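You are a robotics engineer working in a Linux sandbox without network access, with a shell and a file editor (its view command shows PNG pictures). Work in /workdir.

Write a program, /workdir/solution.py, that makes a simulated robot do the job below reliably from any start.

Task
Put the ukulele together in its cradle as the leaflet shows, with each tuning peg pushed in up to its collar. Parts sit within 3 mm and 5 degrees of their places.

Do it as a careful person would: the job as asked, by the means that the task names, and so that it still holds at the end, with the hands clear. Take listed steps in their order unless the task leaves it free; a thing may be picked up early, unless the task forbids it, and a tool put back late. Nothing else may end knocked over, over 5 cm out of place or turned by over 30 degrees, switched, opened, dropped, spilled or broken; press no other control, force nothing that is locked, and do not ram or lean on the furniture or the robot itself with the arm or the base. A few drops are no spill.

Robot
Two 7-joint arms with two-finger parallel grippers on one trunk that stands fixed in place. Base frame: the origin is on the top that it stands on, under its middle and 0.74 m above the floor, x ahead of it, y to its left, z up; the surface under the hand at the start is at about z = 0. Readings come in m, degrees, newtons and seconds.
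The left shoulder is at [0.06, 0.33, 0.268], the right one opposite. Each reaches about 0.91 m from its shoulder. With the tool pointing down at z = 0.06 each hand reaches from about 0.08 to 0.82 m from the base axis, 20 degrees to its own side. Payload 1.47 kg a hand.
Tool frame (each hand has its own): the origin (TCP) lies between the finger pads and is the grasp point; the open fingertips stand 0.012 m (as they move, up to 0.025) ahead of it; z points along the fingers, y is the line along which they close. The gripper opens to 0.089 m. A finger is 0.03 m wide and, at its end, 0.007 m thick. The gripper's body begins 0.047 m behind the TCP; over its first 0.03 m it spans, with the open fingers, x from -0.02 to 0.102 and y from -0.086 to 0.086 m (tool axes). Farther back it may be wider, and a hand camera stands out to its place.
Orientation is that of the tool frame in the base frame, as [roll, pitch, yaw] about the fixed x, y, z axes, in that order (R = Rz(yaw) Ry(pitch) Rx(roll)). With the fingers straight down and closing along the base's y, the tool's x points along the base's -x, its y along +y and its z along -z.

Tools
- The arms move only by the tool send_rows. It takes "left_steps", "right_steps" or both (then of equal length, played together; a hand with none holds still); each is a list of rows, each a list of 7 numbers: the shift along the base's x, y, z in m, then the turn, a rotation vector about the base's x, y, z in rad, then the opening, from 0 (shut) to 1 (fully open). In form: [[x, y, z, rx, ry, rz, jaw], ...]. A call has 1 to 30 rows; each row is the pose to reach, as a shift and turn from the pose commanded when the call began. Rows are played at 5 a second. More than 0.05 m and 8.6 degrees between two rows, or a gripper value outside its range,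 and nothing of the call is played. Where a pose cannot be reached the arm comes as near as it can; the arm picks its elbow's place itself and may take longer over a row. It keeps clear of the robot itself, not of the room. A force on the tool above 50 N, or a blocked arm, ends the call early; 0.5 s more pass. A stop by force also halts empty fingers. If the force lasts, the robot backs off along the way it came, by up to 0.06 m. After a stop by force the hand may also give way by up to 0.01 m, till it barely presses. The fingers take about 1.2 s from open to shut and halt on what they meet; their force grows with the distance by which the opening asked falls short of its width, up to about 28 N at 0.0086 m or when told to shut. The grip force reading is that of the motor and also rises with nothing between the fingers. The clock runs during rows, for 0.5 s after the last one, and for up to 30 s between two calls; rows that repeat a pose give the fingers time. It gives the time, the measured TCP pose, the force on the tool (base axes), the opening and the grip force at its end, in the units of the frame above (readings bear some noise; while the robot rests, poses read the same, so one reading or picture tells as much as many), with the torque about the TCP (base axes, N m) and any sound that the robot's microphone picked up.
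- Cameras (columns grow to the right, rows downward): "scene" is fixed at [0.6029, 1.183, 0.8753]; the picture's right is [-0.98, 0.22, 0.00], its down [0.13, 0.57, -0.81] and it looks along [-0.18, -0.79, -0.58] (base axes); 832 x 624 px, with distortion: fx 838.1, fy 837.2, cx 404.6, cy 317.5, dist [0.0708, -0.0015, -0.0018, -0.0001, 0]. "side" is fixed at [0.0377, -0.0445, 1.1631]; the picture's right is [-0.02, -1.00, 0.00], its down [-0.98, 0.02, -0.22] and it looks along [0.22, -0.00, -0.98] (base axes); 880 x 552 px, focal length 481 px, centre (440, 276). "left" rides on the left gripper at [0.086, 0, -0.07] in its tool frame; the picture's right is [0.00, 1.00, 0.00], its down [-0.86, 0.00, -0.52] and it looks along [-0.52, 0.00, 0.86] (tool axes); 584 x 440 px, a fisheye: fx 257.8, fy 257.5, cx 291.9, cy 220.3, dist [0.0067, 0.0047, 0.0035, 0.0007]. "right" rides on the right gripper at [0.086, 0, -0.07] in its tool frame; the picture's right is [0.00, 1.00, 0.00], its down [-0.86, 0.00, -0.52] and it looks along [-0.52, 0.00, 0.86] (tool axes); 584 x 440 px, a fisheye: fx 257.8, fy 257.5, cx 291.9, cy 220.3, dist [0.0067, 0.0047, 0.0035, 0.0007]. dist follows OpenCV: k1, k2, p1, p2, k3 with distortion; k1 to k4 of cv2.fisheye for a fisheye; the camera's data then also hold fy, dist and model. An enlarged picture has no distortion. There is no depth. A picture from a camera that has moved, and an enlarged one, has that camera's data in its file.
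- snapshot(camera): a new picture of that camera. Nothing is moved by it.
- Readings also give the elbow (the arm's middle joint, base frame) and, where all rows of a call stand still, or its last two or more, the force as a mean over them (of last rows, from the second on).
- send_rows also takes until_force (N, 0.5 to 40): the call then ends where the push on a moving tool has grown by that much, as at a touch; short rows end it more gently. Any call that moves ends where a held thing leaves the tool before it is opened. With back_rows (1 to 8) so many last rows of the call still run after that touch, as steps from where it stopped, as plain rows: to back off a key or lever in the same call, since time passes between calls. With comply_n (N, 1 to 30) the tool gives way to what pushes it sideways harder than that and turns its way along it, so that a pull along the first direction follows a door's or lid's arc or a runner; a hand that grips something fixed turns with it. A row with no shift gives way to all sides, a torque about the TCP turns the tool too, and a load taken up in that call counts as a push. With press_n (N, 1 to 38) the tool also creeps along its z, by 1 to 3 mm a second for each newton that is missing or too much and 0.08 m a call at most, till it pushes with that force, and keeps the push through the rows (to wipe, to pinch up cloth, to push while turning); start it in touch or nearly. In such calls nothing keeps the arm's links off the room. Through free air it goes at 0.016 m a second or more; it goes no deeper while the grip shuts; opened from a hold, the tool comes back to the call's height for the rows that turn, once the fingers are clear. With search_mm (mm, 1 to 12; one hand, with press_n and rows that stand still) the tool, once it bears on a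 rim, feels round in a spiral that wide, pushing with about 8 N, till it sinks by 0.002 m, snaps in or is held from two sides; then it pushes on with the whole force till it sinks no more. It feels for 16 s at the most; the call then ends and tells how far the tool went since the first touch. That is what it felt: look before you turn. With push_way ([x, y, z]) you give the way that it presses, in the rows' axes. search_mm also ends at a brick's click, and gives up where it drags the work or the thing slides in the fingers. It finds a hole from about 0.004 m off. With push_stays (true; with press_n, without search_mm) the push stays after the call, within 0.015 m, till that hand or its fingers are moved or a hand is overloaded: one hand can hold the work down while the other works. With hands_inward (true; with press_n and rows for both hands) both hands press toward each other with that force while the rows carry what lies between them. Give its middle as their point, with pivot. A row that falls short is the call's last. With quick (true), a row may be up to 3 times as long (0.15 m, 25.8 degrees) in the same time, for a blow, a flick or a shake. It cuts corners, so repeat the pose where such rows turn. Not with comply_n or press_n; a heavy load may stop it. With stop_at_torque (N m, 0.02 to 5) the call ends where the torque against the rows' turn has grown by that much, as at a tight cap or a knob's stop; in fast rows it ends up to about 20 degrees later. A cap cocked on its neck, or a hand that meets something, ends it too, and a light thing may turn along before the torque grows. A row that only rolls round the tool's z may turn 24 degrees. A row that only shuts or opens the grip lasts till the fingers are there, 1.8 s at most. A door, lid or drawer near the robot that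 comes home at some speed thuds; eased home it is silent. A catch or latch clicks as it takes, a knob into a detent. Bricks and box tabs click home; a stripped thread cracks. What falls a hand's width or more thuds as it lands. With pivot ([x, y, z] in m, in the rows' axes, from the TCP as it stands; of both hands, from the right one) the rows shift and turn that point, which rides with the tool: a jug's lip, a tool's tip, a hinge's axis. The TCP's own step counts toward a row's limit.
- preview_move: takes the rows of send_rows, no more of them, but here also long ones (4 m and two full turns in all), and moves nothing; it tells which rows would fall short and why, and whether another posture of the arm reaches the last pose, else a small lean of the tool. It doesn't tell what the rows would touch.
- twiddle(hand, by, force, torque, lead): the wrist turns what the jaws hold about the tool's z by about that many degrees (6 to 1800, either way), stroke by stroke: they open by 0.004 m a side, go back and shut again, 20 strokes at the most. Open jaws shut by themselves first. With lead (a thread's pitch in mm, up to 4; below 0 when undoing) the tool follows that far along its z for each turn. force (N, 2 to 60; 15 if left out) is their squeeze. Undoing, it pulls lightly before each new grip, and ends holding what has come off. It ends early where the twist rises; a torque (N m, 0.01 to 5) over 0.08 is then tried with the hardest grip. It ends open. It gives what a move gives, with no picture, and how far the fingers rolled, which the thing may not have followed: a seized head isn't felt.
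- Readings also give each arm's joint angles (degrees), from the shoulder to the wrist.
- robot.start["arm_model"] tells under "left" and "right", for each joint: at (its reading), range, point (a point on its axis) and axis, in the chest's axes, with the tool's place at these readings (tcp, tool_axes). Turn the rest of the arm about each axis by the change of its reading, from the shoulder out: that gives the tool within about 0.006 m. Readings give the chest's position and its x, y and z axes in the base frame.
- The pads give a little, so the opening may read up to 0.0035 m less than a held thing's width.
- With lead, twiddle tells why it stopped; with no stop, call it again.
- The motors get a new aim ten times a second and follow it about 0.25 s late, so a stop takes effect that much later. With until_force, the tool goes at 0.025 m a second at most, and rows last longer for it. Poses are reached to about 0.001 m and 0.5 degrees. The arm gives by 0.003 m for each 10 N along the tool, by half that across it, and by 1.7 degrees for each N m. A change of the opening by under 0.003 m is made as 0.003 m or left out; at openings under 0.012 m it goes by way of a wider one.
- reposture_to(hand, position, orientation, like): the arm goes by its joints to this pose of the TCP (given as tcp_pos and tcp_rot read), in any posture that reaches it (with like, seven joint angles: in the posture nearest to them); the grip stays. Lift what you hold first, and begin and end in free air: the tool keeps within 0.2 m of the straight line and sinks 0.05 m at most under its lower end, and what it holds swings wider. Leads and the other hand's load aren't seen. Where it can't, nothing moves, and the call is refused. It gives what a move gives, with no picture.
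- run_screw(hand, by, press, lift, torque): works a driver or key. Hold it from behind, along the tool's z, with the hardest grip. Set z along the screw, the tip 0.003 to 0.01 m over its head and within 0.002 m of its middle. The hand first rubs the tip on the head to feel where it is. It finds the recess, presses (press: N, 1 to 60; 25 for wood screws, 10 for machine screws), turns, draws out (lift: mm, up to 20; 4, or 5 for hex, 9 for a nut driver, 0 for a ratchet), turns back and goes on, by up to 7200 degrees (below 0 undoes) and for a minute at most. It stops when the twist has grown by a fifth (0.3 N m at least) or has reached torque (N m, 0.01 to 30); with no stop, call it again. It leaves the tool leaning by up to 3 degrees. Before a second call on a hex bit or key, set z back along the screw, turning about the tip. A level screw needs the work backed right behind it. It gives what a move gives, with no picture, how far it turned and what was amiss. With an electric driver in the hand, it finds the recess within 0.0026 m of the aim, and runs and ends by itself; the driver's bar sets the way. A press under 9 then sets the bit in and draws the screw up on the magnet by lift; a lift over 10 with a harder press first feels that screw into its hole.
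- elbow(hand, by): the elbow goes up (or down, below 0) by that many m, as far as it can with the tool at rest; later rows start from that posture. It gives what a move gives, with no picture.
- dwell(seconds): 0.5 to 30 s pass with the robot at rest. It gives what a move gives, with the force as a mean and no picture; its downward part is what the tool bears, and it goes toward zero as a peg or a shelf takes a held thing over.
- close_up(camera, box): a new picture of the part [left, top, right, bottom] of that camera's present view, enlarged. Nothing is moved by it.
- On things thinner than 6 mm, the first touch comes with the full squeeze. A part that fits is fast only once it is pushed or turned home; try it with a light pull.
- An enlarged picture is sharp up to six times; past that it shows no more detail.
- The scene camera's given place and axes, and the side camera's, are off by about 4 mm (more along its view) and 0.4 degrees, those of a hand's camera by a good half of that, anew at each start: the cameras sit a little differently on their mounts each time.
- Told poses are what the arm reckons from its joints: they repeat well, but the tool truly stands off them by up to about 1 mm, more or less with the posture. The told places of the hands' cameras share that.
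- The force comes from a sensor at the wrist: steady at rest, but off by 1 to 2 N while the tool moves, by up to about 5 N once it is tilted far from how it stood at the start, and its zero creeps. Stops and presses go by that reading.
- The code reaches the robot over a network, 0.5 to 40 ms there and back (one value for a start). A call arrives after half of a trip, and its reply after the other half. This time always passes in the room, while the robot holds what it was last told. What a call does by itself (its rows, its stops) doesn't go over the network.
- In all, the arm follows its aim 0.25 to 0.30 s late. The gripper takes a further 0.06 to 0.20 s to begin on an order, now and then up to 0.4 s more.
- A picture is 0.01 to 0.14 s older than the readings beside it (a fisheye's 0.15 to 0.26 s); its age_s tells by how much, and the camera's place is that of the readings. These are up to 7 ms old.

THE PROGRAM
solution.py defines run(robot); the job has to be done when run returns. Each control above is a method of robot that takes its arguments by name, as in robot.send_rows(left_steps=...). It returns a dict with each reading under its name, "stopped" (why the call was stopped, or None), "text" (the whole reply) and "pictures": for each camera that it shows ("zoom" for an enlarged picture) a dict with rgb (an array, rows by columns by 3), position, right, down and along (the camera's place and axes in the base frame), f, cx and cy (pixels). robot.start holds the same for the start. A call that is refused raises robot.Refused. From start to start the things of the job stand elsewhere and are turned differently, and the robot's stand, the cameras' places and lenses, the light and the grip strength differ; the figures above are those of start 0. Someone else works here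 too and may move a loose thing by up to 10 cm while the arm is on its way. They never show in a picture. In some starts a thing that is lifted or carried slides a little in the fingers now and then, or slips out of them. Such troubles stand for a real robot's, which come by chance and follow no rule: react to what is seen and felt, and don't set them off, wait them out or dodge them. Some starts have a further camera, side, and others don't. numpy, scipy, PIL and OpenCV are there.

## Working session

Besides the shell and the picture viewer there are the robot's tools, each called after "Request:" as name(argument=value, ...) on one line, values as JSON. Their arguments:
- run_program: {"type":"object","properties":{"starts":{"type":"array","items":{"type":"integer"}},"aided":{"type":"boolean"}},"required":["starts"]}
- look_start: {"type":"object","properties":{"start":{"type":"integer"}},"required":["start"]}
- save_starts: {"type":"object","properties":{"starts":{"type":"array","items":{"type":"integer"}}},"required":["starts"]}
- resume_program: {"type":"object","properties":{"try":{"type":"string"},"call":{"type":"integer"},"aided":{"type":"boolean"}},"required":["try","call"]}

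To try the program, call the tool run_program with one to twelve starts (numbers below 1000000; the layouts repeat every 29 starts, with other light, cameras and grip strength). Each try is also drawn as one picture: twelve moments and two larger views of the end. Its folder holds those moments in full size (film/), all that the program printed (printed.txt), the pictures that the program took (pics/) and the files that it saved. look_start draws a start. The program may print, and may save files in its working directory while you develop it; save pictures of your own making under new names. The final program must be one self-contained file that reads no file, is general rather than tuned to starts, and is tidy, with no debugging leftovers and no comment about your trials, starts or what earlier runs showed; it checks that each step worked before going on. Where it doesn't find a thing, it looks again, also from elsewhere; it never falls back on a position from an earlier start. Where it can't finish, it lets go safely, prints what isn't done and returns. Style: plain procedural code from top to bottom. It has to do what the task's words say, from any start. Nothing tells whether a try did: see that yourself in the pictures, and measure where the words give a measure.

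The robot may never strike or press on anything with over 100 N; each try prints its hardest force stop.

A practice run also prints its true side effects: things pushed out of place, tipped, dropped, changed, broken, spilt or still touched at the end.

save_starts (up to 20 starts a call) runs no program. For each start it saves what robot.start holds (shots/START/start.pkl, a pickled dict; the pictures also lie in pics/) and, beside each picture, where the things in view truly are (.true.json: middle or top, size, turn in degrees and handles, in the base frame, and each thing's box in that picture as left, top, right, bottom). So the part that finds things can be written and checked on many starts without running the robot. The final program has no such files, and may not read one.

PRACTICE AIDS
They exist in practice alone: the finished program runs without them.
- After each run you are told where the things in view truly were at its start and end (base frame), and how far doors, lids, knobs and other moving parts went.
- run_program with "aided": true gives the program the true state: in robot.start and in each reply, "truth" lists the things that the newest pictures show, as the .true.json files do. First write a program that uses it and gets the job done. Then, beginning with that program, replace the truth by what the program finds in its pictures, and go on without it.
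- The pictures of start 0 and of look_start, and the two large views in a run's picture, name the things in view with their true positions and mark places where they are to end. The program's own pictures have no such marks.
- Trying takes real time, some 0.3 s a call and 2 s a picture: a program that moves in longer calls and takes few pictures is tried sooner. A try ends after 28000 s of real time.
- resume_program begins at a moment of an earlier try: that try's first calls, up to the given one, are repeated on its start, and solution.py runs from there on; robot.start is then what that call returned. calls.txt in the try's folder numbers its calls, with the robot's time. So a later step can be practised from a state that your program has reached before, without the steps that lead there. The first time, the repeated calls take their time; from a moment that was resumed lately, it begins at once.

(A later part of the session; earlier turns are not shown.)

Request:
run_program(starts=[235,239,242,243,249,250,251,253], aided=true)

```text
start 235: the program ran to its end; ended at 2462 s after 1455 calls; force stops 0; side effects: none; picture: runs/032_start235/film.png
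truly, at the start (base frame, m): spruce brace middle [0.526, -0.372, 0.008], turned -175.0 degrees; ukulele neck middle [0.475, -0.097, 0.03], turned -90.0 degrees; spruce soundboard middle [0.376, 0.513, 0.018], turned 171.0 degrees; rosette ring middle [0.194, -0.392, 0.006], turned -91.0 degrees; ukulele bridge middle [0.1, 0.121, 0.005], turned 122.0 degrees; fretboard middle [0.48, 0.209, 0.017], turned -90.0 degrees; white saddle middle [0.086, -0.185, 0.008], turned 26.0 degrees; black string guide middle [0.378, -0.171, 0.008], turned -15.0 degrees; tuning peg middle [0.32, -0.345, 0.012], turned -89.0 degrees; tuning peg middle [0.393, -0.345, 0.014], turned -87.0 degrees; tuning peg middle [0.314, -0.388, 0.02], turned -90.0 degrees; tuning peg middle [0.394, -0.388, 0.02], turned -90.0 degrees; leaflet middle [0.634, 0.075, 0.133], turned -88.0 degrees; ukulele body middle [0.32, 0.18, 0.034], turned -90.0 degrees
truly, at the end (base frame, m): spruce brace middle [0.32, 0.202, 0.052], turned 90.0 degrees; ukulele neck middle [0.32, -0.075, 0.044], turned -90.0 degrees; spruce soundboard middle [0.32, 0.182, 0.062], turned -89.0 degrees; rosette ring middle [0.321, 0.137, 0.061], turned -110.0 degrees; ukulele bridge middle [0.32, 0.235, 0.068], turned 91.0 degrees; fretboard middle [0.32, -0.009, 0.066], turned -90.0 degrees; white saddle middle [0.32, 0.234, 0.074], turned -89.0 degrees; black string guide middle [0.319, -0.114, 0.065], turned -90.0 degrees; tuning peg middle [0.349, -0.2, 0.048], turned 90.0 degrees; tuning peg middle [0.349, -0.155, 0.048], turned 90.0 degrees; tuning peg middle [0.291, -0.2, 0.048], turned -90.0 degrees; tuning peg middle [0.291, -0.155, 0.048], turned -90.0 degrees
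The ukulele is assembled.

start 239: the program ran to its end; ended at 2236 s after 1355 calls; force stops 0; side effects: none; picture: runs/032_start239/film.png
truly, at the start (base frame, m): spruce brace middle [0.191, -0.218, 0.008], turned 3.0 degrees; ukulele neck middle [0.475, -0.097, 0.03], turned -90.0 degrees; spruce soundboard middle [0.272, 0.461, 0.022], turned -129.0 degrees; rosette ring middle [0.48, -0.307, 0.006], turned 46.0 degrees; ukulele bridge middle [0.408, -0.041, 0.005], turned 9.0 degrees; fretboard middle [0.48, 0.209, 0.017], turned -90.0 degrees; white saddle middle [0.097, 0.04, 0.008], turned 30.0 degrees; black string guide middle [0.395, -0.174, 0.008], turned -73.0 degrees; tuning peg middle [0.314, -0.332, 0.02], turned -90.0 degrees; tuning peg middle [0.394, -0.332, 0.02], turned -90.0 degrees; tuning peg middle [0.32, -0.369, 0.011], turned -89.0 degrees; tuning peg middle [0.394, -0.388, 0.02], turned -90.0 degrees; leaflet middle [0.658, 0.012, 0.133], turned -91.0 degrees; ukulele body middle [0.32, 0.18, 0.034], turned -90.0 degrees
truly, at the end (base frame, m): spruce brace middle [0.32, 0.201, 0.052], turned 90.0 degrees; ukulele neck middle [0.32, -0.075, 0.044], turned -90.0 degrees; spruce soundboard middle [0.32, 0.182, 0.062], turned -90.0 degrees; rosette ring middle [0.32, 0.137, 0.061], turned 83.0 degrees; ukulele bridge middle [0.319, 0.234, 0.068], turned 91.0 degrees; fretboard middle [0.32, -0.009, 0.066], turned -89.0 degrees; white saddle middle [0.319, 0.234, 0.074], turned -89.0 degrees; black string guide middle [0.321, -0.114, 0.065], turned 90.0 degrees; tuning peg middle [0.292, -0.155, 0.048], turned -90.0 degrees; tuning peg middle [0.293, -0.2, 0.048], turned -90.0 degrees; tuning peg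 middle [0.35, -0.2, 0.048], turned 91.0 degrees; tuning peg middle [0.35, -0.155, 0.048], turned 91.0 degrees
The ukulele is assembled.

start 242: the program ran to its end; ended at 1100 s after 358 calls; force stops 0; side effects: none; picture: runs/032_start242/film.png
truly, at the start (base frame, m): spruce brace middle [0.171, -0.418, 0.008], turned 156.0 degrees; ukulele neck middle [0.383, 0.06, 0.021], turned 178.0 degrees; spruce soundboard middle [0.284, 0.544, 0.02], turned 144.0 degrees; rosette ring middle [0.568, -0.309, 0.006], turned 137.0 degrees; ukulele bridge middle [0.113, -0.166, 0.005], turned -146.0 degrees; fretboard middle [0.48, 0.259, 0.017], turned -90.0 degrees; white saddle middle [0.263, -0.128, 0.008], turned -131.0 degrees; black string guide middle [0.179, 0.215, 0.008], turned -124.0 degrees; tuning peg middle [0.322, -0.295, 0.011], turned -82.0 degrees; tuning peg middle [0.394, -0.282, 0.02], turned -90.0 degrees; tuning peg middle [0.314, -0.338, 0.02], turned -90.0 degrees; tuning peg middle [0.394, -0.338, 0.02], turned -90.0 degrees; leaflet middle [0.653, 0.075, 0.133], turned -90.0 degrees; ukulele body middle [0.32, 0.23, 0.034], turned -90.0 degrees
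truly, at the end (base frame, m): spruce brace middle [0.171, -0.418, 0.008], turned 156.0 degrees; ukulele neck middle [0.383, 0.06, 0.021], turned 178.0 degrees; spruce soundboard middle [0.284, 0.544, 0.02], turned 144.0 degrees; rosette ring middle [0.568, -0.309, 0.006], turned 137.0 degrees; ukulele bridge middle [0.113, -0.166, 0.005], turned -146.0 degrees; fretboard middle [0.48, 0.259, 0.017], turned -90.0 degrees; white saddle middle [0.263, -0.128, 0.008], turned -131.0 degrees; black string guide middle [0.179, 0.215, 0.008], turned -124.0 degrees; tuning peg middle [0.322, -0.295, 0.011], turned -82.0 degrees; tuning peg middle [0.394, -0.282, 0.02], turned -90.0 degrees; tuning peg middle [0.314, -0.338, 0.02], turned -90.0 degrees; tuning peg middle [0.394, -0.338, 0.02], turned -90.0 degrees
Stopped, because the fingers met something beside the brace. Not fitted: brace, neck, soundboard, rosette, bridge, saddle, string guide, fretboard, peg, peg, peg, peg

start 243: the program ran to its end; ended at 2119 s after 1279 calls; force stops 0; side effects: none; picture: runs/032_start243/film.png
truly, at the start (base frame, m): spruce brace middle [0.078, -0.197, 0.008], turned 174.0 degrees; ukulele neck middle [0.475, -0.097, 0.03], turned -90.0 degrees; spruce soundboard middle [0.331, 0.458, 0.022], turned 96.0 degrees; rosette ring middle [0.332, -0.222, 0.006], turned -27.0 degrees; ukulele bridge middle [0.242, -0.136, 0.005], turned 118.0 degrees; fretboard middle [0.48, 0.209, 0.017], turned -90.0 degrees; white saddle middle [0.145, 0.014, 0.008], turned 75.0 degrees; black string guide middle [0.404, -0.151, 0.008], turned 45.0 degrees; tuning peg middle [0.314, -0.332, 0.02], turned -90.0 degrees; tuning peg middle [0.394, -0.332, 0.02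], turned -90.0 degrees; tuning peg middle [0.314, -0.388, 0.02], turned -90.0 degrees; tuning peg middle [0.394, -0.388, 0.02], turned -90.0 degrees; leaflet middle [0.64, 0.081, 0.133], turned -93.0 degrees; ukulele body middle [0.32, 0.18, 0.034], turned -90.0 degrees
truly, at the end (base frame, m): ukulele neck middle [0.32, -0.077, 0.044], turned -90.0 degrees; spruce soundboard middle [0.32, 0.181, 0.062], turned -90.0 degrees; rosette ring middle [0.32, 0.136, 0.061], turned 46.0 degrees; ukulele bridge middle [0.32, 0.233, 0.068], turned -90.0 degrees; fretboard middle [0.319, -0.011, 0.066], turned -89.0 degrees; white saddle middle [0.32, 0.233, 0.074], turned 91.0 degrees; black string guide middle [0.32, -0.116, 0.065], turned 90.0 degrees; tuning peg middle [0.291, -0.157, 0.048], turned -90.0 degrees; tuning peg middle [0.291, -0.202, 0.048], turned -90.0 degrees; tuning peg middle [0.349, -0.201, 0.048], turned 90.0 degrees; tuning peg middle [0.349, -0.157, 0.048], turned 90.0 degrees
The ukulele is assembled.

start 249: the program ran to its end; ended at 2209 s after 1346 calls; force stops 0; side effects: none; picture: runs/032_start249/film.png
truly, at the start (base frame, m): spruce brace middle [0.234, -0.249, 0.008], turned -150.0 degrees; ukulele neck middle [0.475, -0.147, 0.03], turned -90.0 degrees; spruce soundboard middle [0.338, 0.439, 0.021], turned -72.0 degrees; rosette ring middle [0.536, -0.488, 0.006], turned -89.0 degrees; ukulele bridge middle [0.092, -0.172, 0.005], turned -9.0 degrees; fretboard middle [0.48, 0.159, 0.017], turned -90.0 degrees; white saddle middle [0.364, -0.324, 0.008], turned -47.0 degrees; black string guide middle [0.135, 0.027, 0.008], turned 156.0 degrees; tuning peg middle [0.314, -0.382, 0.02],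 turned -90.0 degrees; tuning peg middle [0.394, -0.382, 0.02], turned -90.0 degrees; tuning peg middle [0.314, -0.438, 0.02], turned -90.0 degrees; tuning peg middle [0.392, -0.421, 0.011], turned -96.0 degrees; leaflet middle [0.644, -0.065, 0.133], turned -86.0 degrees; ukulele body middle [0.32, 0.13, 0.034], turned -90.0 degrees
truly, at the end (base frame, m): spruce brace middle [0.32, 0.151, 0.052], turned 89.0 degrees; ukulele neck middle [0.319, -0.126, 0.044], turned -90.0 degrees; spruce soundboard middle [0.32, 0.132, 0.062], turned -91.0 degrees; rosette ring middle [0.319, 0.087, 0.061], turned -157.0 degrees; ukulele bridge middle [0.32, 0.184, 0.068], turned -91.0 degrees; fretboard middle [0.319, -0.06, 0.066], turned -90.0 degrees; white saddle middle [0.32, 0.184, 0.074], turned 88.0 degrees; black string guide middle [0.319, -0.165, 0.065], turned 90.0 degrees; tuning peg middle [0.348, -0.205, 0.048], turned 90.0 degrees; tuning peg middle [0.29, -0.206, 0.048], turned -90.0 degrees; tuning peg middle [0.29, -0.25, 0.048], turned -90.0 degrees; tuning peg middle [0.348, -0.25, 0.048], turned 91.0 degrees
The ukulele is assembled.

start 250: the program ran to its end; ended at 2188 s after 1280 calls; force stops 0; side effects: none; picture: runs/032_start250/film.png
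truly, at the start (base frame, m): spruce brace middle [0.194, -0.199, 0.008], turned 158.0 degrees; ukulele neck middle [0.437, -0.107, 0.028], turned -70.0 degrees; spruce soundboard middle [0.409, 0.462, 0.022], turned -94.0 degrees; rosette ring middle [0.192, -0.453, 0.006], turned 146.0 degrees; ukulele bridge middle [0.332, -0.22, 0.005], turned -172.0 degrees; fretboard middle [0.48, 0.209, 0.017], turned -90.0 degrees; white saddle middle [0.146, 0.156, 0.008], turned -105.0 degrees; black string guide middle [0.181, -0.066, 0.008], turned -29.0 degrees; tuning peg middle [0.314, -0.332, 0.02], turned -90.0 degrees; tuning peg middle [0.394, -0.332, 0.02], turned -90.0 degrees; tuning peg middle [0.315, -0.374, 0.014], turned -85.0 degrees; tuning peg middle [0.394, -0.388, 0.02], turned -90.0 degrees; leaflet middle [0.667, 0.084, 0.133], turned -90.0 degrees; ukulele body middle [0.32, 0.18, 0.034], turned -90.0 degrees
truly, at the end (base frame, m): spruce brace middle [0.32, 0.2, 0.052], turned 90.0 degrees; ukulele neck middle [0.318, -0.076, 0.044], turned -90.0 degrees; spruce soundboard middle [0.319, 0.181, 0.062], turned -90.0 degrees; rosette ring middle [0.32, 0.136, 0.061], turned -108.0 degrees; ukulele bridge middle [0.32, 0.233, 0.068], turned -90.0 degrees; fretboard middle [0.318, -0.01, 0.066], turned -90.0 degrees; white saddle middle [0.32, 0.233, 0.074], turned -90.0 degrees; black string guide middle [0.319, -0.116, 0.065], turned 90.0 degrees; tuning peg middle [0.289, -0.156, 0.048], turned -90.0 degrees; tuning peg middle [0.289, -0.201, 0.048], turned -90.0 degrees; tuning peg middle [0.346, -0.201, 0.048], turned 90.0 degrees; tuning peg middle [0.346, -0.157, 0.048], turned 90.0 degrees
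The ukulele is assembled.

start 251: the program ran to its end; ended at 2086 s after 1258 calls; force stops 0; side effects: none; picture: runs/032_start251/film.png
truly, at the start (base frame, m): spruce brace middle [0.247, -0.197, 0.008], turned -85.0 degrees; ukulele neck middle [0.475, -0.097, 0.03], turned -90.0 degrees; spruce soundboard middle [0.373, 0.504, 0.018], turned -100.0 degrees; rosette ring middle [0.357, -0.504, 0.006], turned 132.0 degrees; ukulele bridge middle [0.141, -0.053, 0.005], turned -109.0 degrees; fretboard middle [0.481, 0.203, 0.017], turned -93.0 degrees; white saddle middle [0.427, 0.204, 0.008], turned 176.0 degrees; black string guide middle [0.167, 0.024, 0.008], turned 97.0 degrees; tuning peg middle [0.314, -0.332, 0.02], turned -90.0 degrees; tuning peg middle [0.394, -0.332, 0.02], turned -90.0 degrees; tuning peg middle [0.314, -0.388, 0.02], turned -90.0 degrees; tuning peg middle [0.395, -0.361, 0.011], turned -91.0 degrees; ukulele body middle [0.32, 0.18, 0.034], turned -90.0 degrees; leaflet middle [0.637, 0.095, 0.133], turned -92.0 degrees
truly, at the end (base frame, m): spruce brace middle [0.32, 0.201, 0.052], turned -90.0 degrees; ukulele neck middle [0.319, -0.075, 0.044], turned -90.0 degrees; spruce soundboard middle [0.32, 0.182, 0.062], turned -90.0 degrees; rosette ring middle [0.32, 0.137, 0.061], turned 112.0 degrees; ukulele bridge middle [0.32, 0.234, 0.068], turned -90.0 degrees; fretboard middle [0.319, -0.009, 0.066], turned -90.0 degrees; white saddle middle [0.32, 0.234, 0.074], turned 90.0 degrees; black string guide middle [0.32, -0.115, 0.065], turned 90.0 degrees; tuning peg middle [0.29, -0.155, 0.048], turned -90.0 degrees; tuning peg middle [0.348, -0.155, 0.048], turned 91.0 degrees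; tuning peg middle [0.29, -0.2, 0.048], turned -90.0 degrees; tuning peg middle [0.348, -0.2, 0.048], turned 90.0 degrees
The ukulele is assembled.

start 253: the program ran to its end; ended at 2499 s after 1462 calls; force stops 0; side effects: none; picture: runs/032_start253/film.png
truly, at the start (base frame, m): spruce brace middle [0.282, -0.486, 0.008], turned -38.0 degrees; ukulele neck middle [0.475, -0.097, 0.03], turned -90.0 degrees; spruce soundboard middle [0.411, 0.488, 0.021], turned 146.0 degrees; rosette ring middle [0.375, -0.244, 0.006], turned 22.0 degrees; ukulele bridge middle [0.07, -0.139, 0.005], turned -174.0 degrees; fretboard middle [0.48, 0.209, 0.017], turned -90.0 degrees; white saddle middle [0.195, -0.045, 0.008], turned -153.0 degrees; black string guide middle [0.365, -0.171, 0.008], turned 32.0 degrees; tuning peg middle [0.314, -0.332, 0.02], turned -90.0 degrees; tuning peg middle [0.385, -0.334, 0.02], turned -86.0 degrees; tuning peg middle [0.314, -0.388, 0.02], turned -90.0 degrees; tuning peg middle [0.394, -0.388, 0.02], turned -90.0 degrees; leaflet middle [0.661, 0.072, 0.133], turned -92.0 degrees; ukulele body middle [0.32, 0.18, 0.034], turned -90.0 degrees
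truly, at the end (base frame, m): spruce brace middle [0.321, 0.201, 0.052], turned -90.0 degrees; ukulele neck middle [0.32, -0.077, 0.044], turned -90.0 degrees; spruce soundboard middle [0.32, 0.181, 0.062], turned -90.0 degrees; rosette ring middle [0.32, 0.136, 0.061], turned 87.0 degrees; ukulele bridge middle [0.32, 0.233, 0.068], turned 91.0 degrees; fretboard middle [0.32, -0.011, 0.066], turned -90.0 degrees; white saddle middle [0.32, 0.233, 0.074], turned 91.0 degrees; black string guide middle [0.32, -0.116, 0.065], turned -90.0 degrees; tuning peg middle [0.29, -0.156, 0.048], turned -90.0 degrees; tuning peg middle [0.348, -0.202, 0.048], turned 90.0 degrees; tuning peg middle [0.348, -0.157, 0.048], turned 90.0 degrees; tuning peg middle [0.29, -0.202, 0.048], turned -90.0 degrees
The ukulele is assembled.
```

```bash
cd /workdir/dev; cat tt.sh d.sh; ./tt.sh 32 2>&1 | head -80; head -60 ../runs/032_start242/dbg.txt
```

```text
#!/bin/bash
# tt.sh run: only the troubles
for f in /workdir/runs/$(printf %03d $1)_start*/dbg.txt; do echo -n "$(basename $(dirname $f) | cut -c10-): "; grep "TROUBLE\|Error" $f | sed 's/ TROUBLE\( the\)\?//;s/ @ install\/\(fetch\/pick_up\/\)\?/ @/;s/\/\(glide\|send\|balk\|miss\|take_readings\)//g' | uniq -c -f1 | sed 's/^ *1 //;s/^ *\([0-9]\+\) /\1x/' | tr '\n' ';'; echo; done
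#!/bin/bash
# d.sh run start a b: dbg lines of these calls
awk -v a=$3 -v b=$4 '{n=substr($1,2)+0; if(n>=a&&n<=b) print substr($0,1,190)}' /workdir/runs/$(printf %03d $1)_start$2/dbg.txt
235: [189] brace is not where it was seen @install/fetch/pick_up/inspect/locate;[778] left arm did not arrive: None @install/start_peg/stand_against/move;
239: 3x[1036] right arm has no clear way @install/start_peg/stand_against/travel/fly/route;
242: [197] fingers met something beside the brace @install/fetch/pick_up/grasp/close_on;[213] left arm did not arrive: None @install/fetch/pick_up/grasp/close_on/move;4x[231] fingers met something beside the brace @install/fetch/pick_up/grasp/close_on;[301] left arm did not arrive: None @install/fetch/pick_up/grasp/close_on/move;[319] fingers met something beside the brace @install/fetch/pick_up/grasp/close_on;[335] left arm did not arrive: None @install/fetch/pick_up/grasp/close_on/move;[353] fingers met something beside the brace @install/fetch/pick_up/grasp/close_on;
243: [940] left arm has no clear way @install/examine/circle_over/park/fly/route;
249: [286] soundboard is not where it was seen @install/fetch/pick_up/inspect/locate;
250: [198] fingers missed the brace @install/fetch/pick_up/grasp/close_on;[212] brace is not where it was seen @install/fetch/pick_up/inspect/locate;[930] left arm has no clear way @install/examine/circle_over/park/fly/route;
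251: [457] saddle does not sit in the fingers as it should @install/fetch/pick_up/grasp;
253: [1032] left arm has no clear way @install/press_home/stand_against/travel/fly/route;
[40] table [-0.08 -0.52] [0.78 0.71]
[40] found leaflet [(0.83, [654.0, 74.0, 138.0]), (0.57, [656.0, 19.0, 133.0]), (0.32, [729.0, 5.0, 131.0])]
[40] found body [(0.68, [321.0, 231.0, 35.0]), (0.31, [323.0, 196.0, 35.0]), (0.3, [344.0, 206.0, 32.0])]
[53] calibrated right 0.87 [1.06 0.28 2.05][-0.11 -0.07 -0.07] [319.38 230.68 60.67][0.04 0.11 -90.56]
[67] calibrated left 0.89 [1.09 0.38 1.78][0.03 -0.0 -0.02] [319.73 230.16 60.68][0.04 0.04 -90.24]
[67] found soundboard [(0.72, [284.0, 544.0, 20.0]), (0.3, [366.0, 513.0, 17.0]), (0.24, [314.0, 560.0, 16.0])]
[67] found neck [(0.74, [383.0, 60.0, 21.0]), (0.14, [398.0, 43.0, 29.0]), (0.1, [326.0, 142.0, 33.0])]
[67] found fretboard [(0.77, [481.0, 257.0, 16.0]), (0.34, [480.0, 229.0, 18.0])]
[67] found rack [(0.35, [352.0, -310.0, 10.0]), (0.24, [292.0, 7.0, 8.0]), (-0.02, [323.0, -309.0, 9.0])]
[67] found holder [(0.78, [234.0, -0.0, 8.0]), (0.37, [477.0, -36.0, 2.0]), (0.33, [387.0, 489.0, 5.0])]
[67] found rosette [(0.77, [569.0, -309.0, 6.0]), (0.18, [-77.0, 108.0, 5.0]), (0.1, [245.0, 216.0, 11.0])]
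[67] found bridge [(0.64, [113.0, -165.0, 4.0]), (0.19, [-76.0, 86.0, 5.0]), (0.19, [-76.0, -39.0, 4.0])]
[67] found brace [(0.64, [168.0, -415.0, 6.0]), (0.43, [462.0, -40.0, 16.0]), (0.39, [479.0, -40.0, 3.0])]
[81] found peg [(0.56, [323.0, -295.0, 12.0]), (0.52, [315.0, -338.0, 20.0]), (0.49, [395.0, -283.0, 22.0]), (0.42, [395.0, -338.0, 21.0]), (0.14, [281.0, -116.0, 7.0])]
[93] resting [0.8]
[93] closer 0.8 0.79 [323.35 -295.27 11.24][-0.19 -2.98 7.29]
[105] resting [0.79]
[105] closer 0.79 0.76 [315.96 -338.24 21.37][0.82 -0.56 -0.58]
[117] resting [0.78]
[117] closer 0.78 0.76 [395.87 -281.99 20.59][-1.92 -0.71 -0.24]
[129] resting [0.77]
[129] closer 0.77 0.72 [395.96 -338.06 21.23][0.0 -0.22 -0.56]
[129] found saddle [(0.8, [262.0, -129.0, 9.0]), (0.42, [-29.0, 332.0, 8.0]), (0.21, [-31.0, 50.0, 10.0])]
[129] found string guide [(0.51, [181.0, 215.0, 9.0]), (0.37, [518.0, 34.0, 12.0]), (0.36, [414.0, 505.0, 5.0])]
[143] resting [0.61 0.56 0.32 0.21 0.3 0.21 0.46 0.45]
[143] closer 0.56 0.39 [179.22 215.62 16.56][-0.0 -0.0 145.71]
[157] resting [0.15 0.17 0.23 0.13 0.15 0.16 0.3 0.11]
[157] closer 0.17 0.1 [512.47 41.31 16.0][-0.0 0.0 10.94]
[169] resting [0.29 0.25 0.34 0.26 0.29 0.26 0.3 0.24]
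[169] closer 0.25 0.21 [414.67 499.29 14.11][-0.05 -0.0 -0.2]
[181] resting [0.37 0.39 0.37 0.37]
[181] closer 0.39 0.0 [433.51 473.03 18.23][-50.17 0.09 89.81]
[181] plan brace left True 9.0 1.82 10 19.0 [6.42 -0.0 15.96][180.0 15.0 -0.0] [72.0 65.0 14.0 53.0 -2.0 51.0 144.0]
[193] resting [0.65 0.77]
[193] locate brace 0.77 [171.0 -418.75 15.57][0.0 -0.01 65.85] moved [4.66 2.08]
[193] plan brace left True 8.46 1.82 10 19.0 [6.42 -0.0 15.96][180.0 15.0 -0.0] [69.0 65.0 20.0 54.0 -11.0 50.0 148.0]
[196] SAYS left hand out of reach, approached as far as the arm can: row 2 (row 2: the arm would meet the robot's body; short by 0.005 m and 0.0 degrees)
[197] TROUBLE the fingers met something beside the brace @ install/install/fetch/pick_up/grasp/close_on
[202] plan brace left True 8.88 2.22 10 19.0 [35.77 -0.0 13.53][180.0 15.0 -0.0] [73.0 57.0 8.0 67.0 4.0 44.0 140.0]
[211] resting [0.83 0.81]
[211] locate brace 0.81 [171.12 -418.52 15.82][0.03 -0.04 66.07] moved [0.36 0.22]
[211] plan brace left True 8.46 2.22 10 19.0 [35.77 -0.0 13.53][180.0 15.0 -0.0] [73.0 57.0 7.0 68.0 4.0 44.0 140.0]
[213] SAYS left hand out of reach, approached as far as the arm can: row 2 (row 2: the arm would meet the robot's body; short by 0.005 m and 0.0 degrees)
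[213] TROUBLE the left arm did not arrive: None @ install/install/fetch/pick_up/grasp/close_on/move/balk
[218] plan brace left True 9.53 1.82 10 19.0 [6.42 0.0 15.96][180.0 -15.0 180.0] [70.0 65.0 19.0 55.0 -11.0 50.0 -32.0]
[227] resting [0.89 0.89]
[227] locate brace 0.89 [170.88 -418.15 16.23][-0.0 -0.01 66.06] moved [0.6 0.05]
[227] plan brace left True 9.14 1.82 10 19.0 [6.42 0.0 15.96][180.0 -15.0 180.0] [70.0 65.0 19.0 55.0 -10.0 50.0 -32.0]
[230] SAYS left hand out of reach, approached as far as the arm can: row 2 (row 2: the arm would meet the robot's body; short by 0.005 m and 0.0 degrees)
[231] TROUBLE the fingers met something beside the brace @ install/install/fetch/pick_up/grasp/close_on
[236] plan brace left True 9.72 2.47 10 19.0 [30.94 0.0 14.82][180.0 -15.0 180.0] [74.0 58.0 6.0 66.0 5.0 44.0 -40.0]
[245] resting [0.91 0.85]
[245] locate brace 0.85 [171.31 -417.95 16.21][0.03 0.01 66.06] moved [0.47 0.03]
[245] plan brace left True 9.32 2.47 10 19.0 [-30.94 0.0 14.82][180.0 -15.0 -0.0] [74.0 58.0 7.0 66.0 5.0 44.0 -40.0]
[247] SAYS left hand out of reach, approached as far as the arm can: row 2 (row 2: the arm would meet the robot's body; short by 0.003 m and 0.0 degrees)
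[248] SAYS left hand out of reach, approached as far as the arm can: row 2 (row 2: the arm would meet the robot's body; short by 0.004 m and 0.0 degrees)
[249] TROUBLE the fingers met something beside the brace @ install/install/fetch/pick_up/grasp/close_on
[254] plan brace left True 12.8 2.22 10 19.0 [35.77 -0.0 13.53][180.0 15.0 -0.0] [73.0 57.0 7.0 68.0 4.0 43.0 140.0]
[263] resting [0.79 0.78]
[263] locate brace 0.78 [171.12 -418.28 17.01][0.01 -0.01 66.06] moved [0.89 0.02]
```

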